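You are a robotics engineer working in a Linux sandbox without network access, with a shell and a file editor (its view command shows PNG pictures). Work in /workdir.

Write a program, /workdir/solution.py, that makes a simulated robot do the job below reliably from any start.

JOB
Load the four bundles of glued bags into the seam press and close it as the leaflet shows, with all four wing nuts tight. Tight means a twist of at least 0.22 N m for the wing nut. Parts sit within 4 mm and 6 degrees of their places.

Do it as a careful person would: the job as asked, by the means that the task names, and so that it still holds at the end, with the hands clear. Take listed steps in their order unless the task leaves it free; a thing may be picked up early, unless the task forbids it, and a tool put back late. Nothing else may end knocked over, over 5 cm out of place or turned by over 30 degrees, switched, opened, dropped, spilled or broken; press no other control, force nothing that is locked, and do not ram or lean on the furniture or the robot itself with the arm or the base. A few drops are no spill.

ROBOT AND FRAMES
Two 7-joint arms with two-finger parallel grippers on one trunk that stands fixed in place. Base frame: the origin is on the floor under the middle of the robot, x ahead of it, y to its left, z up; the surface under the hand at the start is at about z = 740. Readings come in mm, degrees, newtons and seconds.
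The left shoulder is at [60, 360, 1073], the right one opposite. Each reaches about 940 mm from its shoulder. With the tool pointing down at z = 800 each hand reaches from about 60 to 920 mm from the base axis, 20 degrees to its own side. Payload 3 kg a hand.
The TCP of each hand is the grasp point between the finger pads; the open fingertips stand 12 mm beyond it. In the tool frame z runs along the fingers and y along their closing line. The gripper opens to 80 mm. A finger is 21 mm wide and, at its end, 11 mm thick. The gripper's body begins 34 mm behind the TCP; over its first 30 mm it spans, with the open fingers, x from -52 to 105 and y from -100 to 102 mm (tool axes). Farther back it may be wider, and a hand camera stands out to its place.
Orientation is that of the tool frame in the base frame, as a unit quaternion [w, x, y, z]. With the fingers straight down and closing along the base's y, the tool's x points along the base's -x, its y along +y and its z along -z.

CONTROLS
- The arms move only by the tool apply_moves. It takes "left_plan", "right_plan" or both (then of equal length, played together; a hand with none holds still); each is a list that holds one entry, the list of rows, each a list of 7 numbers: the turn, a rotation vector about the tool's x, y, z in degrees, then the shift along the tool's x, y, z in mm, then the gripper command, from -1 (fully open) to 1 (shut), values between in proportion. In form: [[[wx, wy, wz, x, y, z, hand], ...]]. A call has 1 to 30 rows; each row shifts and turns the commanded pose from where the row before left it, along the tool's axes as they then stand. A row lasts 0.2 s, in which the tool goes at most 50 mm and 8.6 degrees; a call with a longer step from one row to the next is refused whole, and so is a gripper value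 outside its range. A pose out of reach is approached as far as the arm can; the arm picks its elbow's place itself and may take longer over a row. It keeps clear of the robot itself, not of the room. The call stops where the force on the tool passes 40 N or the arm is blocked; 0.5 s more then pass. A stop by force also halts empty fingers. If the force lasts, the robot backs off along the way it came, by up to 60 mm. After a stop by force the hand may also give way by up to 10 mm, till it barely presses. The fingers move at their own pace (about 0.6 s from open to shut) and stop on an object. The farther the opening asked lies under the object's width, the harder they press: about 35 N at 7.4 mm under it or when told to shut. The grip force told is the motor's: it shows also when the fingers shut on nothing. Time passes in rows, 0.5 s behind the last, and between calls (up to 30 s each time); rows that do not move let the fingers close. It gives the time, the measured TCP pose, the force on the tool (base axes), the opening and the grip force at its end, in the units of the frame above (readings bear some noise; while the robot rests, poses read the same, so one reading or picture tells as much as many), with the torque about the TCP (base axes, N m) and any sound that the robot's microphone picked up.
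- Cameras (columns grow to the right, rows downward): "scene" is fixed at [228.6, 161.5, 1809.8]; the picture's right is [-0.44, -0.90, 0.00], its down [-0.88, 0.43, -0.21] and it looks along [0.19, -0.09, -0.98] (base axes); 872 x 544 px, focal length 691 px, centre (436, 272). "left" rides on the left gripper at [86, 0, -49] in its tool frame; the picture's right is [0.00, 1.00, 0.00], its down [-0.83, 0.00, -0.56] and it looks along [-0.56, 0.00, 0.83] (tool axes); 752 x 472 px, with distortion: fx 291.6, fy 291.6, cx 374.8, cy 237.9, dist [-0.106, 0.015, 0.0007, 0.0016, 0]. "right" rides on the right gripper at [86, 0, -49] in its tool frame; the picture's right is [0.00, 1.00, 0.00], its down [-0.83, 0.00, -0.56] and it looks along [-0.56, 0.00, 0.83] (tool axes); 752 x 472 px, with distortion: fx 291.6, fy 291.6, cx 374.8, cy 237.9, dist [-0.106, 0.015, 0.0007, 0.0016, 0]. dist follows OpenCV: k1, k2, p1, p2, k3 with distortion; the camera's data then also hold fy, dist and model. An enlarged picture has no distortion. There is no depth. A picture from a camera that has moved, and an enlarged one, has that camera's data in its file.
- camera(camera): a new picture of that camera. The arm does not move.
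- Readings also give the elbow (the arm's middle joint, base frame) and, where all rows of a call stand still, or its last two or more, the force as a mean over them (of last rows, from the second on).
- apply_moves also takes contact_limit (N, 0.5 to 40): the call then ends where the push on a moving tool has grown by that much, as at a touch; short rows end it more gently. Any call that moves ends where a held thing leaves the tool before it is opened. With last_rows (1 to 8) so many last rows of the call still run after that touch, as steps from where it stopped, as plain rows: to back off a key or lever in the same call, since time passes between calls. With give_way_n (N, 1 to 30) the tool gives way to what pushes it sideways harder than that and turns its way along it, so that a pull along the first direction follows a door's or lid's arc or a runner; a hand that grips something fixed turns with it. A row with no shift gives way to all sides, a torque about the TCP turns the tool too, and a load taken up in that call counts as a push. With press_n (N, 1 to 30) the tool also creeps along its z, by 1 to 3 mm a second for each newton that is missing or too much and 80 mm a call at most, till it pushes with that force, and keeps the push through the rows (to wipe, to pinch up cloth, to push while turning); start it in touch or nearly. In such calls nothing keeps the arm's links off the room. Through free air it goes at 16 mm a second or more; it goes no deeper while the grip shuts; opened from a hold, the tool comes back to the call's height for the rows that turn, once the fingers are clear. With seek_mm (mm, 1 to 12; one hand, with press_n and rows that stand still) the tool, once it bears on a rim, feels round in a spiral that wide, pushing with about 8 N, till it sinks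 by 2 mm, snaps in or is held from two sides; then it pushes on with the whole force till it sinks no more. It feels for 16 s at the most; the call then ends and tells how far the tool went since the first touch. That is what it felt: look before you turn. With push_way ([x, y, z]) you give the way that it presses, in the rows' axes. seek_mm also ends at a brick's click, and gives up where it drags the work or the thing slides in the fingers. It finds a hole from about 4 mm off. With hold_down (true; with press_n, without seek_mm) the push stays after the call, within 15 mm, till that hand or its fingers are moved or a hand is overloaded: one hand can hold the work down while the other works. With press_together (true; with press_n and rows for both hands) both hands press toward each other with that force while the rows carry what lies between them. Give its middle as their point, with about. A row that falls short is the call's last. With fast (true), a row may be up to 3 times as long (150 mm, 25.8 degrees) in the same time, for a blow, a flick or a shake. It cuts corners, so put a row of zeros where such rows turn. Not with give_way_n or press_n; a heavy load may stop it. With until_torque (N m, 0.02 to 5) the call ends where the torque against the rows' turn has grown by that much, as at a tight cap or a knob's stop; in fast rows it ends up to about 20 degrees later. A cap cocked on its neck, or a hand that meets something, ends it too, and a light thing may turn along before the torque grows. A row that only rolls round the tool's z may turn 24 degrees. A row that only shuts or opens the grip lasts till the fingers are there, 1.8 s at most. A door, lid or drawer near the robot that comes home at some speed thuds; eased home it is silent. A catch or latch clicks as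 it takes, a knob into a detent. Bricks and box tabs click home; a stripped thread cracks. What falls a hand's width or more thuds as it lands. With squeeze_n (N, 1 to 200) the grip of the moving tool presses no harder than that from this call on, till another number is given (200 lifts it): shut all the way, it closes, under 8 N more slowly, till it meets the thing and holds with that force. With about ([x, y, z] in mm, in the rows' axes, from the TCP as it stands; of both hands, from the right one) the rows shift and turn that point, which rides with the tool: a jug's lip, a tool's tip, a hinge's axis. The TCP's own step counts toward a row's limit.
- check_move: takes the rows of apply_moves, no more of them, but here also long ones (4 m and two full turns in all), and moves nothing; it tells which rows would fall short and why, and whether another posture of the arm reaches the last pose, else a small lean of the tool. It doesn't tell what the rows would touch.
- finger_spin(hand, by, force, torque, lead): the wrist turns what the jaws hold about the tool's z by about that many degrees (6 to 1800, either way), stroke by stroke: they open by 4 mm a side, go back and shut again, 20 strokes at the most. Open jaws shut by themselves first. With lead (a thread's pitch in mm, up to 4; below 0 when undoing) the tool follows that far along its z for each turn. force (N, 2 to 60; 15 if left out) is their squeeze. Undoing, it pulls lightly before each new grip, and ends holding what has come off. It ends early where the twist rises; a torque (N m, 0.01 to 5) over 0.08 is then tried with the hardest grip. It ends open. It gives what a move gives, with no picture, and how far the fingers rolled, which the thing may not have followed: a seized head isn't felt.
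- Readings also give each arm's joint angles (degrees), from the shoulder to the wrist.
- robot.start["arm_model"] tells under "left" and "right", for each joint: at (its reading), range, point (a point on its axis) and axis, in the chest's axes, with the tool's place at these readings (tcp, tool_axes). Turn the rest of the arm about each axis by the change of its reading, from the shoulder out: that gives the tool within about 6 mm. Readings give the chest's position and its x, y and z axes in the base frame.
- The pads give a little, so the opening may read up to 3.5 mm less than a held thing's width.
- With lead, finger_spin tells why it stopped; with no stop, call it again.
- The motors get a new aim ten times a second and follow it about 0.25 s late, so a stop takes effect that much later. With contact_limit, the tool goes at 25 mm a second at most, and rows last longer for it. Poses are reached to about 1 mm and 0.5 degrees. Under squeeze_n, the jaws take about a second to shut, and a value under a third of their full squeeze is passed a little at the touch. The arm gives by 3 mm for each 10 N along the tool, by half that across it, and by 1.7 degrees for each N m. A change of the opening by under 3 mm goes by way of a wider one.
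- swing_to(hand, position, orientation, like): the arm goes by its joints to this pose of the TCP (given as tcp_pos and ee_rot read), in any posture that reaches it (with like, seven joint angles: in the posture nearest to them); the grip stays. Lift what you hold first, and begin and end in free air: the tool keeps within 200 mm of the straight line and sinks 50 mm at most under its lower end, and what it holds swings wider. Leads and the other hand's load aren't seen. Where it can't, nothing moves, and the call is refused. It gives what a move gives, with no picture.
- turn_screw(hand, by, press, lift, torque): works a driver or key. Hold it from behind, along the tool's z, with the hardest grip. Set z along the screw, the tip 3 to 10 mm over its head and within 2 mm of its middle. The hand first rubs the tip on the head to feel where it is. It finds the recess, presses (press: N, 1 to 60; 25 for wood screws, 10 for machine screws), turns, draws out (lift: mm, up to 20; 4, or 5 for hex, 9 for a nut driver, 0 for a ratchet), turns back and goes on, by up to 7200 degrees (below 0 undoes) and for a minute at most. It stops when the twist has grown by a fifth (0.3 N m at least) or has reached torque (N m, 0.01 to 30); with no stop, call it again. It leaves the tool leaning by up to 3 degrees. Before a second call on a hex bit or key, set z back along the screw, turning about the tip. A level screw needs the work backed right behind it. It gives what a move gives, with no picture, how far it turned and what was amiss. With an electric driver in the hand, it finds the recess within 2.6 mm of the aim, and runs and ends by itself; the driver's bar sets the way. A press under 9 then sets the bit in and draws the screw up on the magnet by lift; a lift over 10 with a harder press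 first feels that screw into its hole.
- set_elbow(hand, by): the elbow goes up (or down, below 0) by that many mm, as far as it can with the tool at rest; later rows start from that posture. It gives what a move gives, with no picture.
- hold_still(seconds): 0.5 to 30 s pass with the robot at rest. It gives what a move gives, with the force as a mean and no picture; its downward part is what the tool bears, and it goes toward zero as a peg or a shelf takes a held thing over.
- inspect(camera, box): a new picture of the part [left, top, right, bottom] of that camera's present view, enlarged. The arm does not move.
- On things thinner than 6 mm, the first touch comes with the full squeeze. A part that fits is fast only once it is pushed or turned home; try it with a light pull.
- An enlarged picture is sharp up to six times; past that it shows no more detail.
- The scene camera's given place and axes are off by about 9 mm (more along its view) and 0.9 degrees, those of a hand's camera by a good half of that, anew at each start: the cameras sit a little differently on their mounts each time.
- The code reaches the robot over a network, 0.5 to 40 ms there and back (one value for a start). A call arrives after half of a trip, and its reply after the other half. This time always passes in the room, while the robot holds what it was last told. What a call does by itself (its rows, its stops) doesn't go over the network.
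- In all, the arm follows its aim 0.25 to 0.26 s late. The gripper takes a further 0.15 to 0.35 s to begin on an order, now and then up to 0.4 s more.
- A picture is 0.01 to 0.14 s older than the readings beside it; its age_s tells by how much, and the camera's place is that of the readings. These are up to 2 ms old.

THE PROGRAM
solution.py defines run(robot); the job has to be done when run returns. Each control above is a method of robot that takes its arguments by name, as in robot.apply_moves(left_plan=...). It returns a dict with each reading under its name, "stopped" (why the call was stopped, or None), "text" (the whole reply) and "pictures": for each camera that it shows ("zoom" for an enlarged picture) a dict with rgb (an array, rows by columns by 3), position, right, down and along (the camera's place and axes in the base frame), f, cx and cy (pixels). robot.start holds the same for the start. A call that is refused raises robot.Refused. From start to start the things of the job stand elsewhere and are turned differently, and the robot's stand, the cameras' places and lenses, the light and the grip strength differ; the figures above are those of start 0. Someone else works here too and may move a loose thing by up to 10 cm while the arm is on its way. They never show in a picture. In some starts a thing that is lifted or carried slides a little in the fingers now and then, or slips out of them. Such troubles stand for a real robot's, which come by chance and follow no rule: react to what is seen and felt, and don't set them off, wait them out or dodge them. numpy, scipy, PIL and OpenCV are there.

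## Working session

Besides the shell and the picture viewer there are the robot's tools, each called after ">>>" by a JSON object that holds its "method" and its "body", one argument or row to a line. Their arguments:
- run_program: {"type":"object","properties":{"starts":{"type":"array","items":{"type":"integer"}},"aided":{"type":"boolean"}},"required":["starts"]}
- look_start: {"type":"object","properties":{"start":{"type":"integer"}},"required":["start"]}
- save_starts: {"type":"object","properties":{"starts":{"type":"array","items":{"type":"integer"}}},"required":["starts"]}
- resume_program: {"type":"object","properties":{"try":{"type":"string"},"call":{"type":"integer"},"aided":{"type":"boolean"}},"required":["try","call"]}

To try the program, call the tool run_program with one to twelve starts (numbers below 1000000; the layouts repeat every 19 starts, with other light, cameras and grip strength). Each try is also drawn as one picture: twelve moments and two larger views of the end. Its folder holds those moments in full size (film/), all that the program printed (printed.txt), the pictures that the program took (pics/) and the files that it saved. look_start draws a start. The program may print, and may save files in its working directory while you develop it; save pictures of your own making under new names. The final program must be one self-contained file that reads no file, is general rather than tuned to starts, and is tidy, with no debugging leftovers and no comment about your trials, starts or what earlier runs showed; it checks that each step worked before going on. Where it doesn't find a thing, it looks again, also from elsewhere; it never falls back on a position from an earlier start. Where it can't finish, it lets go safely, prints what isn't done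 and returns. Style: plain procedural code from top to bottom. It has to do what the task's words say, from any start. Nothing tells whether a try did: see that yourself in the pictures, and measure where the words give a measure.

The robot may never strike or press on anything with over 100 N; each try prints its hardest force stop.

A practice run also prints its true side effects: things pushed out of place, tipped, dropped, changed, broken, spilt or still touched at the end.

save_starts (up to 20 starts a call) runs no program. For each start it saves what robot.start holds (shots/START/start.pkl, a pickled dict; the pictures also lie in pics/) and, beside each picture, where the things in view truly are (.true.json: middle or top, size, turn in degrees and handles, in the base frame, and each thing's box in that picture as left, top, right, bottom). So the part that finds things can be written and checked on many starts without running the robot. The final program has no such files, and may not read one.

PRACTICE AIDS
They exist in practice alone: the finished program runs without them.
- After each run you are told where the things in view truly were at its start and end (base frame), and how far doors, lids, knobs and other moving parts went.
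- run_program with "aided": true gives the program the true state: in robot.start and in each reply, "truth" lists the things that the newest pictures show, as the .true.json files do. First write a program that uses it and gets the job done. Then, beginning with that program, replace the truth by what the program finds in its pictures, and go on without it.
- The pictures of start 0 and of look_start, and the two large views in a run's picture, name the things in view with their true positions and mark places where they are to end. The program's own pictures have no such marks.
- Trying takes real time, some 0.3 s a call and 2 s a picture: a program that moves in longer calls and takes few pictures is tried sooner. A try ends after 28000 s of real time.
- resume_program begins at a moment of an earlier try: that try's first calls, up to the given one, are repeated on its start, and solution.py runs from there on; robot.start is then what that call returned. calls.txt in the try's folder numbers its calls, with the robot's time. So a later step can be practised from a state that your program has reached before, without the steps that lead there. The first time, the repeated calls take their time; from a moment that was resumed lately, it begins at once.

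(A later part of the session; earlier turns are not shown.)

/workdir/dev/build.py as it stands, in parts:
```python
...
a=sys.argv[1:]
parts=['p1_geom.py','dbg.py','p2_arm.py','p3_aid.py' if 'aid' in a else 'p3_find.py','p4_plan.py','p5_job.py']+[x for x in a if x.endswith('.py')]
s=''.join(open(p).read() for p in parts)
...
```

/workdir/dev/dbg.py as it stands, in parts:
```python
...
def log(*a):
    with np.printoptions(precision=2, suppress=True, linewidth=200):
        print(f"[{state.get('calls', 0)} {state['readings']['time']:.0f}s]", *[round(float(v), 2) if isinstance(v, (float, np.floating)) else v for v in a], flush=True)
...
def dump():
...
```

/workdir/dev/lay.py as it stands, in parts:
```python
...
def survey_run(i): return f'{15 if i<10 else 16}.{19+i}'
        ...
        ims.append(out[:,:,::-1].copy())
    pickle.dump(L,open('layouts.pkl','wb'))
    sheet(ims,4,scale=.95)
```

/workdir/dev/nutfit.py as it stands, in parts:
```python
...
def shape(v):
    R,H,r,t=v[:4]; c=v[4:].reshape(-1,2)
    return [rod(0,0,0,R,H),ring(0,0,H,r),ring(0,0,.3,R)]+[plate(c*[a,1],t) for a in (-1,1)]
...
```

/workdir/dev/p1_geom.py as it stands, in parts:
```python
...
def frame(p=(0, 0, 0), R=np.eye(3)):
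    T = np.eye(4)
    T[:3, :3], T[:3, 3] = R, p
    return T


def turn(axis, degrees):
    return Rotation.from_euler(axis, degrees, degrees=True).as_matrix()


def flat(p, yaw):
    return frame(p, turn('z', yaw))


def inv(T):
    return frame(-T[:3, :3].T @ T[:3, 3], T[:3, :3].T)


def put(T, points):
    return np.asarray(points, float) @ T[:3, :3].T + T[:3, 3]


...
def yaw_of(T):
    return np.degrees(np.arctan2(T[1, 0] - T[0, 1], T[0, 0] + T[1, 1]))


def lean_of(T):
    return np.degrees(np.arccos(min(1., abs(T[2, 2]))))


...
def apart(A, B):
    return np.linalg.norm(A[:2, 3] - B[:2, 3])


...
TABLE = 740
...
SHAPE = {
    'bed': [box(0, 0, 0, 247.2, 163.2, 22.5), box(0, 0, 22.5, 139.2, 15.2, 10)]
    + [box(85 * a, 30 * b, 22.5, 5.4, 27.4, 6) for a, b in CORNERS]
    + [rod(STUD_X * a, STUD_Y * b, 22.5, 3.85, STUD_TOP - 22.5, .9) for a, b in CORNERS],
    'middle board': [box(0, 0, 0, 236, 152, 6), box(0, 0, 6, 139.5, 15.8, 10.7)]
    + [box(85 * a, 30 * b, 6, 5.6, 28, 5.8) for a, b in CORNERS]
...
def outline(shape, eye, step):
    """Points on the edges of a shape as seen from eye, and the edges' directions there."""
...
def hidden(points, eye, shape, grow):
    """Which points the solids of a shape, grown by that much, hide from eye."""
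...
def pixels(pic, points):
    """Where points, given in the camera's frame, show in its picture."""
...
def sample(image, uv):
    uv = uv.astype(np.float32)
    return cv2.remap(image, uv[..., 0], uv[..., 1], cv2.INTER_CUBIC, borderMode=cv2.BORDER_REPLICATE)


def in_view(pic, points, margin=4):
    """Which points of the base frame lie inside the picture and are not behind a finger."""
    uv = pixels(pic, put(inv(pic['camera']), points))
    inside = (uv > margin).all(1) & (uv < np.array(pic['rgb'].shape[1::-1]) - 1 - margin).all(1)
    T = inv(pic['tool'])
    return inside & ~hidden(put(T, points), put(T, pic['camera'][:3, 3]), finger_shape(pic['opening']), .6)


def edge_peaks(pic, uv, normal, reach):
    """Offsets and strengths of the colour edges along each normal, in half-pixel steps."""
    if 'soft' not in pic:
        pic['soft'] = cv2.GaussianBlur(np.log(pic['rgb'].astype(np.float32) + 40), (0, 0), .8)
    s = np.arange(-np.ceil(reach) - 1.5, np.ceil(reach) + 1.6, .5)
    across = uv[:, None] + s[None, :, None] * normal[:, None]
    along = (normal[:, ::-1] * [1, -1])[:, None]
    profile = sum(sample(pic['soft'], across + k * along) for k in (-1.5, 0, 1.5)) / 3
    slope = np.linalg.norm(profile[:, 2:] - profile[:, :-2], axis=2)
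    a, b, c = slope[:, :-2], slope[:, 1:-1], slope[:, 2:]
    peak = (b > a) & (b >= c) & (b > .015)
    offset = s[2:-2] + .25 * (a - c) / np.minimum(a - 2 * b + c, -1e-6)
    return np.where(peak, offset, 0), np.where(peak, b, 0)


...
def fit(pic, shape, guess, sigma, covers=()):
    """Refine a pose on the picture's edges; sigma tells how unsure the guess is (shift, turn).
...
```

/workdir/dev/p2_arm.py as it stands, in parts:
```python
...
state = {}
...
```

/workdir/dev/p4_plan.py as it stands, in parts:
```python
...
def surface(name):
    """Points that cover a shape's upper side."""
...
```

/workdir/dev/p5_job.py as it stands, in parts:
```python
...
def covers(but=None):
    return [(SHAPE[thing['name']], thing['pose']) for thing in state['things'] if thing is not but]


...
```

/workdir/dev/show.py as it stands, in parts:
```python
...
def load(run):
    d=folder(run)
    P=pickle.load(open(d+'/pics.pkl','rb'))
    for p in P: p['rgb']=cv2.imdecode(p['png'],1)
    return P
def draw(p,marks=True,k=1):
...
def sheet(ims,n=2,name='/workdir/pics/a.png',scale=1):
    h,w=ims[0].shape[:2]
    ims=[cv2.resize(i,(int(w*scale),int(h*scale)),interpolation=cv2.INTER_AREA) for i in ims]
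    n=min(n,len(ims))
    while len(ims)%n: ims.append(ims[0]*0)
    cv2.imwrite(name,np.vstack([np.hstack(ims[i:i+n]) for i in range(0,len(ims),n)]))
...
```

View /workdir/pics/a.png

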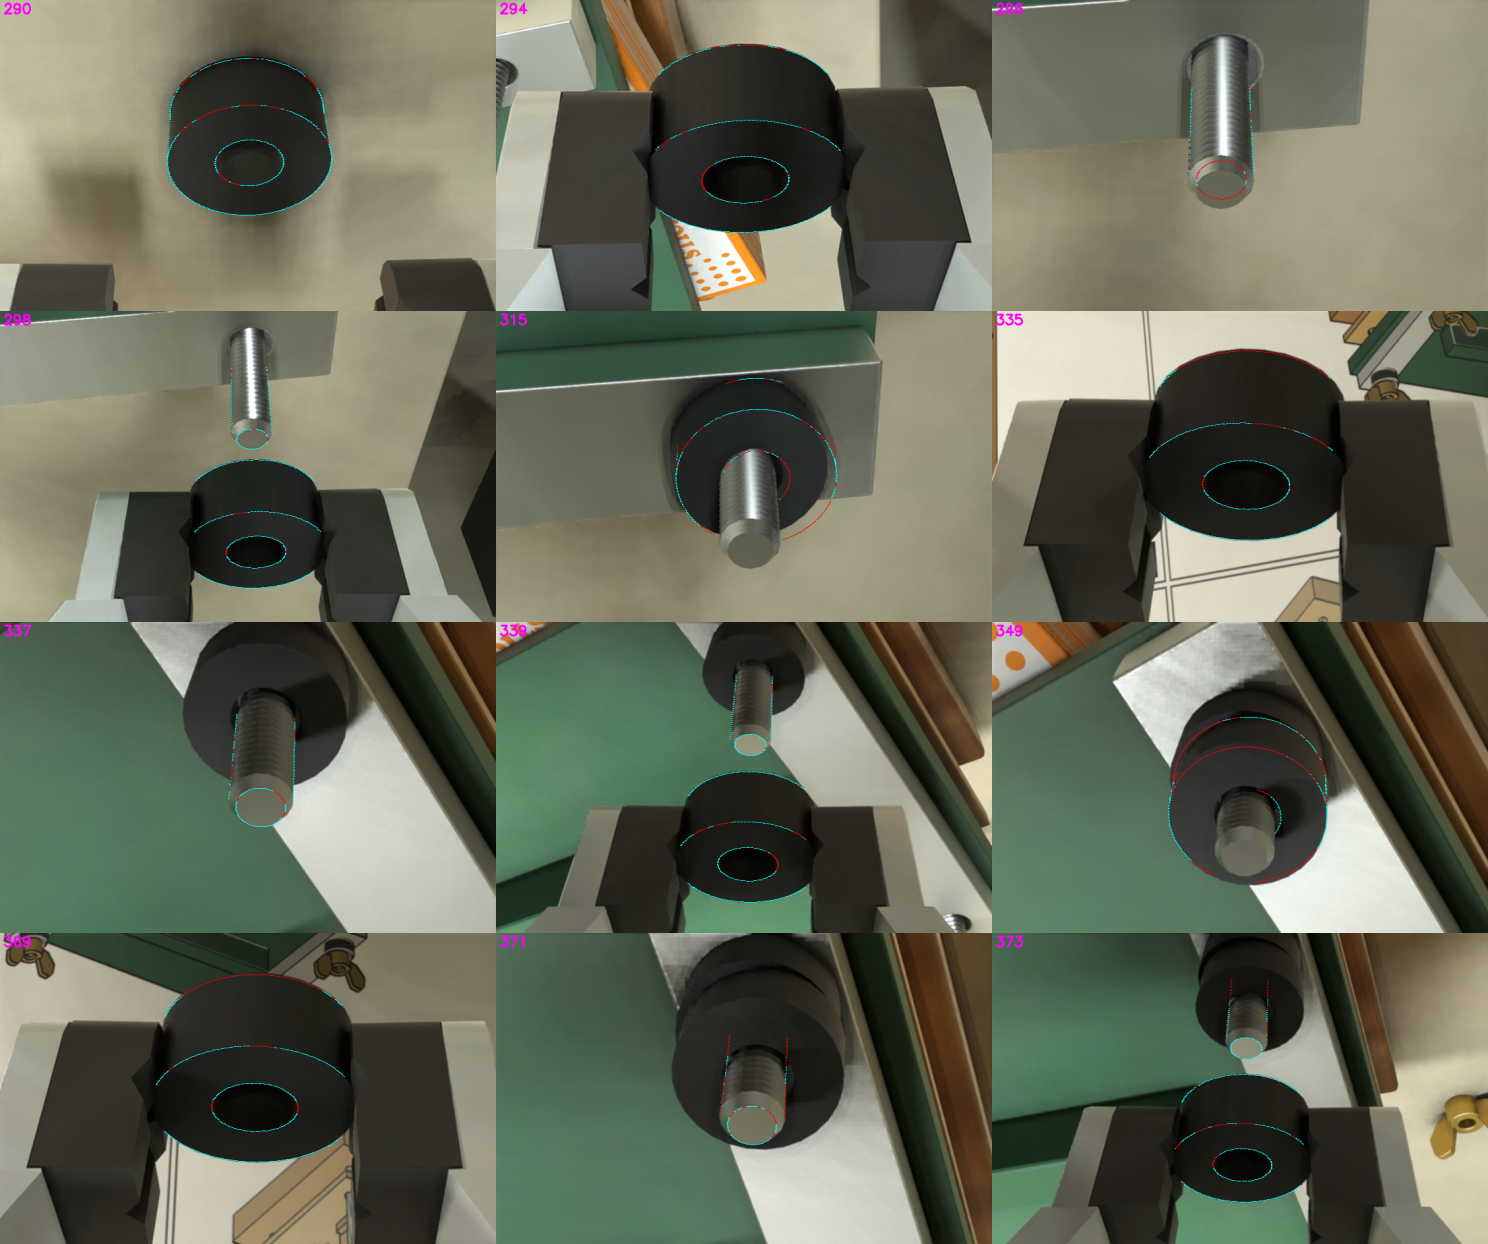

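```bash
cd /workdir/dev; export OMP_NUM_THREADS=1; cat > col.py <<'E'
import pickle
for f in ('p1_geom.py','p2_arm.py','p4_plan.py'): exec(open(f).read())
from show import *
from lay import survey_run
L=pickle.load(open('layouts.pkl','rb'))
X,Y=np.meshgrid(np.arange(260,760,10.),np.arange(-400,500,10.)); G=np.c_[X.ravel(),Y.ravel(),740+0*X.ravel()]
def col(p,P):
    P=P[in_view(p,P)]
    return np.median(sample(p['rgb'],pixels(p,put(inv(p['camera']),P))[None])[0],0)
f=lambda c:(lambda l:np.array([l[1],l[0]-l[1],l[1]-l[2]]))(np.log(c+10))
R={}
for i in range(19):
    for k,p in enumerate(load(survey_run(i))):
        if k%3==0: continue
        t=f(col(p,G)); R.setdefault('table',[]).append(t)
        for n,T in L[i]:
            if not in_view(p,put(T,surface(n))).all(): continue
            T2,q=fit(p,SHAPE[n],T,[5,5,3,.5,.5,1])
            R.setdefault(n,[]).append(np.r_[f(col(p,put(T2,surface(n)*[.85,.85,1])))-t,q])
np.set_printoptions(precision=2,suppress=True,linewidth=200)
for n,v in R.items(): print(n,len(v),'\n',np.percentile(v,[0,5,50,95,100],axis=0).T)
E
time python col.py
```

```text
table 76 
 [[4.78 4.81 5.11 5.34 5.45]
 [0.02 0.03 0.09 0.18 0.25]
 [0.11 0.13 0.17 0.27 0.32]]
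bed 13 
 [[-0.31 -0.31 -0.29 -0.04 -0.03]
 [ 0.08  0.09  0.2   0.21  0.21]
 [ 0.03  0.03  0.16  0.18  0.19]
 [ 0.91  0.93  0.97  0.98  0.99]]
middle board 19 
 [[-0.27 -0.23 -0.1   0.    0.02]
 [ 0.03  0.03  0.05  0.07  0.08]
 [ 0.02  0.03  0.06  0.15  0.18]
 [ 0.66  0.94  0.99  1.    1.  ]]
top board 35 
 [[-0.59 -0.59 -0.39 -0.29 -0.24]
 [-0.43 -0.42 -0.37 -0.31 -0.29]
 [-0.06 -0.06  0.02  0.08  0.09]
 [ 0.4   0.42  0.98  1.    1.  ]]
clamp bar 127 
 [[-0.16 -0.01  0.32  0.66  0.75]
 [-0.25 -0.17 -0.07 -0.05 -0.04]
 [-0.32 -0.25 -0.14 -0.1  -0.08]
 [ 0.53  0.73  0.97  1.    1.  ]]
washer 203 
 [[-1.56 -1.12 -0.77 -0.46  0.18]
 [-0.17 -0.14 -0.06 -0.03  0.  ]
 [-0.25 -0.2  -0.12 -0.05  0.01]
 [ 0.26  0.53  0.97  1.    1.  ]]
wing nut 178 
 [[-0.71 -0.58 -0.16  0.19  0.38]
 [-0.14 -0.04  0.09  0.14  0.19]
 [-0.07  0.11  0.31  0.44  0.5 ]
 [ 0.4   0.55  0.95  0.99  1.  ]]
bundle 105 
 [[ 0.12  0.2   0.34  0.43  0.46]
 [-0.1  -0.09 -0.05 -0.    0.01]
 [-0.15 -0.14 -0.07 -0.03 -0.02]
 [ 0.67  0.77  0.95  1.    1.  ]]
real	0m25.042s
user	0m23.764s
sys	0m0.706s
```

```bash
cd /workdir/dev; export OMP_NUM_THREADS=1; cat > p3_find.py <<'E'


# ---------------------------------------------------------------- finding things

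COUNT = {'bed': 1, 'leaflet': 1, 'top board': 1, 'middle board': 1, 'bundle': 4, 'clamp bar': 2, 'wing nut': 4, 'washer': 4}
# Colour beside the table's, in logarithms: (0 brightness, 1 red over green or 2 green over blue), least, most.
TINT = {'bed': (1, .02, 1), 'leaflet': (2, -1, .1), 'top board': (1, -1, -.17), 'middle board': (1, -.05, .2),
        'bundle': (0, -.1, 2), 'clamp bar': (2, -1, -.02), 'wing nut': (2, .06, 2), 'washer': (0, -4, -.3)}
WORKTOP = np.array([[160., -520], [880, 640]])
CELL = 1.5


def grid(area, z, cell):
    x, y = np.meshgrid(*[np.arange(lo, hi, cell) for lo, hi in area.T], indexing='ij')
    return np.stack([x, y, np.full(x.shape, float(z))], 2)


def colour(pic, points):
    points = points[in_view(pic, points)]
    if not len(points):
        return np.full(3, np.nan)
    r, g, b = np.log(np.median(sample(pic['rgb'], pixels(pic, put(inv(pic['camera']), points))[None])[0], 0) + 10)
    return np.array([g, r - g, g - b])


def has_colour(pic, name, pose):
    channel, least, most = TINT[name]
    table = colour(pic, grid(np.array([[260, -400], [760, 500]]), TABLE, 10).reshape(-1, 3))
    return least < (colour(pic, put(pose, surface(name) * [.85, .85, 1])) - table)[channel] < most


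def edge_maps(pic, area, z):
    """How clearly an edge runs in each of eight directions, if what the picture shows lies level at that height."""
    points = grid(area, z, CELL)
    uv = pixels(pic, put(inv(pic['camera']), points.reshape(-1, 3))).reshape(*points.shape[:2], 2)
    image = sample(soft(pic), uv)
    gx, gy = cv2.Sobel(image, -1, 0, 1) / 8, cv2.Sobel(image, -1, 1, 0) / 8
    xx, xy, yy = [np.einsum('ijk,ijk->ij', a, b) for a, b in ((gx, gx), (gx, gy), (gy, gy))]
    across = [np.sqrt(np.abs(xx * np.sin(a) ** 2 - xy * np.sin(2 * a) + yy * np.cos(a) ** 2)) for a in np.arange(8) * np.pi / 8]
    seen = in_view(pic, points[::4, ::4].reshape(-1, 3)).reshape(points[::4, ::4].shape[:2])
    seen = cv2.resize(seen.astype(np.uint8), image.shape[1::-1], interpolation=cv2.INTER_NEAREST) > 0
    maps = [np.where(seen, np.maximum(across[k] - across[k - 4], 0) / (across[k] + .04), .15) for k in range(8)]
    return [(255 * cv2.GaussianBlur(m, (0, 0), .7)).astype(np.uint8) for m in maps]


def guesses(pic, area, maps, name, rest, count):
    """The best places for a thing that rests in that pose, by sliding and turning its outline over the edge maps."""
    eye = put(inv(rest), [0, 0, 1e4])
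    points, along = outline(SHAPE[name], eye, 2)
    seen = ~hidden(points, eye, SHAPE[name], -.2) & (np.abs(along @ rest[2, :3]) < .9)
    some = slice(None, None, 1 + seen.sum() // 110)
    points, along = put(rest, points[seen][some]), along[seen][some] @ rest[:3, :3].T
    heights = 5 * np.rint(points[:, 2] / 5).astype(int)
    reach = np.linalg.norm(points[:, :2], axis=1).max()
    step = np.degrees(3 / reach)
    yaws = np.arange(-15, 15, step) if name == 'leaflet' else np.arange(0, 360 if lean_of(rest) > 1 else 180, step)
    for z in set(heights) - set(maps):
        maps[z] = [np.pad(m, 250, constant_values=38) for m in edge_maps(pic, area, z)]
    nx, ny = np.array(maps[heights[0]][0].shape) - 500
    best, best_yaw = np.zeros((nx, ny), np.uint16), np.zeros((nx, ny))
    for yaw in yaws:
        cells = np.rint(points @ turn('z', yaw).T / CELL).astype(int) + 250
        ways = np.rint((np.degrees(np.arctan2(along[:, 1], along[:, 0])) + yaw) / 22.5).astype(int) % 8
        score = np.zeros((nx, ny), np.uint16)
        for (i, j, _), z, way in zip(cells, heights, ways):
            score += maps[z][way][i:i + nx, j:j + ny]
        best_yaw[score > best] = yaw
        best = np.maximum(best, score)
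    peaks = np.argwhere(best == cv2.dilate(best, np.ones((9, 9))))
    peaks = peaks[np.argsort(-best[tuple(peaks.T)].astype(int))[:count]]
    return [(best[i, j] / 255 / len(points), flat((*(area[0] + CELL * np.array([i, j])), 0), best_yaw[i, j]) @ rest) for i, j in peaks]


def overlaps(name, pose, things):
    """Whether a thing in that pose would lie in or under one of these."""
    points = put(pose, surface(name) * [.8, .8, .7])
    return any(hidden(put(inv(thing['pose']), points), put(inv(thing['pose']), pose[:3, 3] + [0, 0, 1e4]), SHAPE[thing['name']], 0).mean() > .3
               for thing in things)


def spot(pic, names):
    """Add the things of these kinds that a picture shows and that are not yet known."""
    things, maps = state['things'], {}
    points = grid(WORKTOP, TABLE, 10).reshape(-1, 3)
    points = points[in_view(pic, points), :2]
    area = np.array([points.min(0), points.max(0)])
    for name in names:
        rest = flat((0, 0, TABLE), 0) @ frame(R=turn('y', -60 * (name == 'leaflet')))
        missing = COUNT[name] - sum(thing['name'] == name for thing in things)
        for score, pose in guesses(pic, area, maps, name, rest, 8 + 3 * COUNT[name]) if missing else ():
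            if missing and score > .2 and not overlaps(name, pose, things):
                tinted = has_colour(pic, name, pose)
                pose, quality = fit(pic, SHAPE[name], pose, [3, 3, 3, .5, .5, 2], covers())
                share = in_view(pic, put(pose, surface(name))).mean()
                state['cands'].append((name, score, tinted, quality, share, pose))  # DEV
                if tinted and quality > .8 and share > .7:
                    things.append(dict(name=name, pose=pose, loaded=name == 'bed'))
                    missing -= 1
E
python - <<'E'
s=open('p1_geom.py').read()
s=s.replace('''    if 'soft' not in pic:
        pic['soft'] = cv2.GaussianBlur(np.log(pic['rgb'].astype(np.float32) + 40), (0, 0), .8)
''','').replace("sample(pic['soft'],","sample(soft(pic),")
s=s.replace('''def edge_peaks(''','''def soft(pic):
    if 'soft' not in pic:
        pic['soft'] = cv2.GaussianBlur(np.log(pic['rgb'].astype(np.float32) + 40), (0, 0), .8)
    return pic['soft']


def edge_peaks(''')
open('p1_geom.py','w').write(s)
E
cat > tfind.py <<'E'
import pickle,time,sys
for f in ('p1_geom.py','p2_arm.py','p3_find.py','p4_plan.py','p5_job.py'): exec(open(f).read())
from show import *
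from lay import survey_run
L=pickle.load(open('layouts.pkl','rb'))
C=[]
for i in eval(sys.argv[1]):
    t0=time.time(); P=load(survey_run(i)); state['things']=[]; state['cands']=[]
    for k in (0,3): spot(P[k],['bed','leaflet','top board','middle board'])
    for k in (1,2,4,5,0,3): spot(P[k],COUNT)
    err=lambda n,T:min([apart(T,W) for m,W in L[i] if m==n] or [-1])
    miss={n:COUNT[n]-sum(t['name']==n for t in state['things']) for n in COUNT}
    print(i,round(time.time()-t0),'missing',{n:v for n,v in miss.items() if v},'far',[(t['name'],t['pose'][:2,3].round(),round(err(t['name'],t['pose']))) for t in state['things'] if err(t['name'],t['pose'])>13],[(t['pose'][:3,3].round(),round(yaw_of(t['pose']),1)) for t in state['things'] if t['name']=='leaflet'],flush=True)
    C+=[(i,*c[:5],err(c[0],c[5])) for c in state['cands']]
pickle.dump(C,open(f'cands{sys.argv[2]}.pkl','wb'))
E
(python tfind.py "range(0,10)" a > a.txt &  python tfind.py "range(10,19)" b > b.txt; wait); cat a.txt b.txt
```

```text
0 23 missing {'clamp bar': 1} far [('bundle', array([493., 103.]), 257), ('wing nut', array([ 672., -145.]), 319)] [(array([691., 106., 735.]), np.float64(-2.2))]
1 15 missing {} far [('wing nut', array([475.,  50.]), 123), ('wing nut', array([387., -55.]), 254)] [(array([701.,  73., 745.]), np.float64(-0.6))]
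2 20 missing {} far [('top board', array([522., 387.]), 14), ('middle board', array([334., 340.]), 13), ('clamp bar', array([456.,  52.]), 13), ('clamp bar', array([566.,  36.]), 14), ('wing nut', array([506., 100.]), 13), ('washer', array([613., 145.]), 14), ('washer', array([218., 171.]), 13), ('wing nut', array([ 615., -318.]), 156), ('wing nut', array([ 501., -216.]), 96)] [(array([671.,  -6., 744.]), np.float64(4.4))]
3 17 missing {'wing nut': 1} far [('washer', array([683., 138.]), 13), ('wing nut', array([ 674., -169.]), 90)] [(array([721., -92., 743.]), np.float64(1.6))]
4 18 missing {} far [('wing nut', array([457., -27.]), 68), ('wing nut', array([457.,  -3.]), 87), ('wing nut', array([ 433., -256.]), 192)] [(array([721., -40., 742.]), np.float64(-0.6))]
5 20 missing {} far [] [(array([662.,  44., 738.]), np.float64(-2.5))]
6 18 missing {} far [('wing nut', array([ 394., -199.]), 288)] [(array([726., -64., 746.]), np.float64(1.3))]
7 19 missing {} far [] [(array([691.,  43., 742.]), np.float64(0.7))]
8 21 missing {} far [('washer', array([670., 274.]), 156), ('bundle', array([501., -13.]), 247)] [(array([720.,  -2., 740.]), np.float64(4.1))]
9 19 missing {} far [('wing nut', array([ 654., -151.]), 81)] [(array([718., -19., 742.]), np.float64(3.8))]
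10 23 missing {'clamp bar': 1} far [('bundle', array([509.,  11.]), 293), ('wing nut', array([517., 156.]), 101)] [(array([701.,  14., 736.]), np.float64(3.5))]
11 50 missing {'leaflet': 1} far [('wing nut', array([621., -91.]), 193), ('washer', array([334., -66.]), 143)] []
12 19 missing {} far [('washer', array([660., -75.]), 49), ('wing nut', array([739.,  -0.]), 114)] [(array([775., 109., 737.]), np.float64(-1.2))]
13 23 missing {'wing nut': 1} far [] [(array([713., -12., 738.]), np.float64(7.0))]
14 16 missing {} far [('wing nut', array([454.,  12.]), 206)] [(array([717.,  45., 745.]), np.float64(1.3))]
15 21 missing {} far [('middle board', array([359., 392.]), 15), ('washer', array([ 414., -110.]), 14), ('washer', array([669., 164.]), 83), ('wing nut', array([ 588., -178.]), 72), ('wing nut', array([ 651., -188.]), 15)] [(array([711.,  56., 742.]), np.float64(-6.5))]
16 23 missing {} far [('wing nut', array([622., -67.]), 62), ('washer', array([ 579., -113.]), 77)] [(array([703.,   1., 731.]), np.float64(-5.6))]
17 22 missing {'wing nut': 1} far [('washer', array([543., -36.]), 102), ('wing nut', array([564., 134.]), 14)] [(array([615.,  92., 737.]), np.float64(-2.6))]
18 16 missing {} far [('bundle', array([529., -16.]), 261), ('wing nut', array([ 508., -199.]), 325)] [(array([699., -23., 738.]), np.float64(2.2))]
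```

```bash
cd /workdir/dev; export OMP_NUM_THREADS=1; cat > cst.py <<'E'
import pickle,numpy as np
C=pickle.load(open('candsa.pkl','rb'))+pickle.load(open('candsb.pkl','rb'))
np.set_printoptions(precision=2,suppress=True,linewidth=200)
for n in sorted({c[1] for c in C}):
    a=np.array([c[2:] for c in C if c[1]==n],float)
    ok=(a[:,4]<16)&(a[:,4]>=0) if n!='leaflet' else a[:,2]>.75
    print(n,'true',ok.sum(),'score',np.percentile(a[ok,0],[0,5,25,50]),'q',np.percentile(a[ok,2],[0,5,25,50]),'tint',a[ok,1].mean().round(2))
    b=a[~ok&(a[:,1]>0)]
    if len(b): print('    false',len(b),'score',np.sort(b[:,0])[-6:],'q',np.sort(b[:,2])[-6:]); print('    ',b[np.argsort(-b[:,2])[:10]][:,[0,2]].ravel())
E
python cst.py
```

```text
bed true 19 score [0.43 0.43 0.48 0.5 ] q [0.87 0.89 0.93 0.96] tint 1.0
bundle true 77 score [0.45 0.58 0.65 0.69] q [0.72 0.82 0.91 0.97] tint 1.0
    false 211 score [0.62 0.64 0.64 0.65 0.65 0.66] q [0.79 0.8  0.8  0.82 0.86 0.87]
     [0.47 0.87 0.49 0.86 0.52 0.82 0.64 0.8  0.5  0.8  0.42 0.79 0.43 0.78 0.62 0.78 0.49 0.77 0.49 0.77]
clamp bar true 38 score [0.37 0.52 0.64 0.68] q [0.64 0.8  0.86 1.  ] tint 1.0
    false 27 score [0.4  0.4  0.41 0.41 0.41 0.42] q [0.54 0.56 0.57 0.57 0.59 0.61]
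     [0.37 0.61 0.38 0.59 0.37 0.57 0.37 0.57 0.35 0.56 0.39 0.54 0.41 0.5  0.39 0.49 0.38 0.49 0.38 0.47]
leaflet true 25 score [0.34 0.36 0.37 0.42] q [0.86 0.89 0.99 0.99] tint 1.0
    false 81 score [0.35 0.35 0.35 0.36 0.36 0.36] q [0.6  0.62 0.63 0.63 0.67 0.68]
     [0.28 0.68 0.28 0.67 0.29 0.63 0.33 0.63 0.35 0.62 0.29 0.6  0.27 0.56 0.36 0.56 0.33 0.55 0.32 0.55]
middle board true 20 score [0.4  0.4  0.43 0.45] q [0.77 0.88 0.91 0.94] tint 1.0
top board true 19 score [0.47 0.49 0.54 0.56] q [0.84 0.84 0.93 0.96] tint 1.0
washer true 79 score [0.35 0.44 0.58 0.59] q [0.77 0.87 0.93 0.96] tint 1.0
    false 48 score [0.42 0.44 0.44 0.46 0.46 0.46] q [0.81 0.82 0.82 0.82 0.84 0.93]
     [0.44 0.93 0.37 0.84 0.42 0.82 0.41 0.82 0.35 0.82 0.41 0.81 0.31 0.81 0.38 0.8  0.34 0.73 0.46 0.73]
wing nut true 60 score [0.37 0.38 0.4  0.42] q [0.73 0.8  0.87 0.92] tint 0.98
    false 248 score [0.45 0.45 0.45 0.46 0.46 0.46] q [0.94 0.94 0.96 0.97 0.98 0.99]
     [0.43 0.99 0.39 0.98 0.41 0.97 0.39 0.96 0.4  0.94 0.39 0.94 0.39 0.93 0.4  0.91 0.41 0.91 0.4  0.88]
```

```bash
cd /workdir/dev; export OMP_NUM_THREADS=1; cat > tf2.py <<'E'
import pickle,time,sys
for f in ('p1_geom.py','p2_arm.py','p3_find.py','p4_plan.py','p5_job.py'): exec(open(f).read())
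from show import *
from lay import survey_run
ims=[]
for i in (3,4,11,13,17,12):
    P=load(survey_run(i)); state['things']=[]; state['cands']=[]
    for k in (0,3): spot(P[k],['bed','leaflet','top board','middle board'])
    for k in (1,2,4,5): spot(P[k],COUNT)
    p=P[0 if i in (11,17) else 3]; p['marks']=[]
    for t in state['things']:
        pts=outline(SHAPE[t['name']],put(inv(t['pose']),p['camera'][:3,3]),3)[0]
        uv=pixels(p,put(inv(p['camera'])@t['pose'],pts)); p['marks'].append((uv,np.full(len(uv),t['name']!='wing nut')))
    ims.append(draw(p))
sheet(ims,2)
E
python tf2.py
```

```text
(no output)
```

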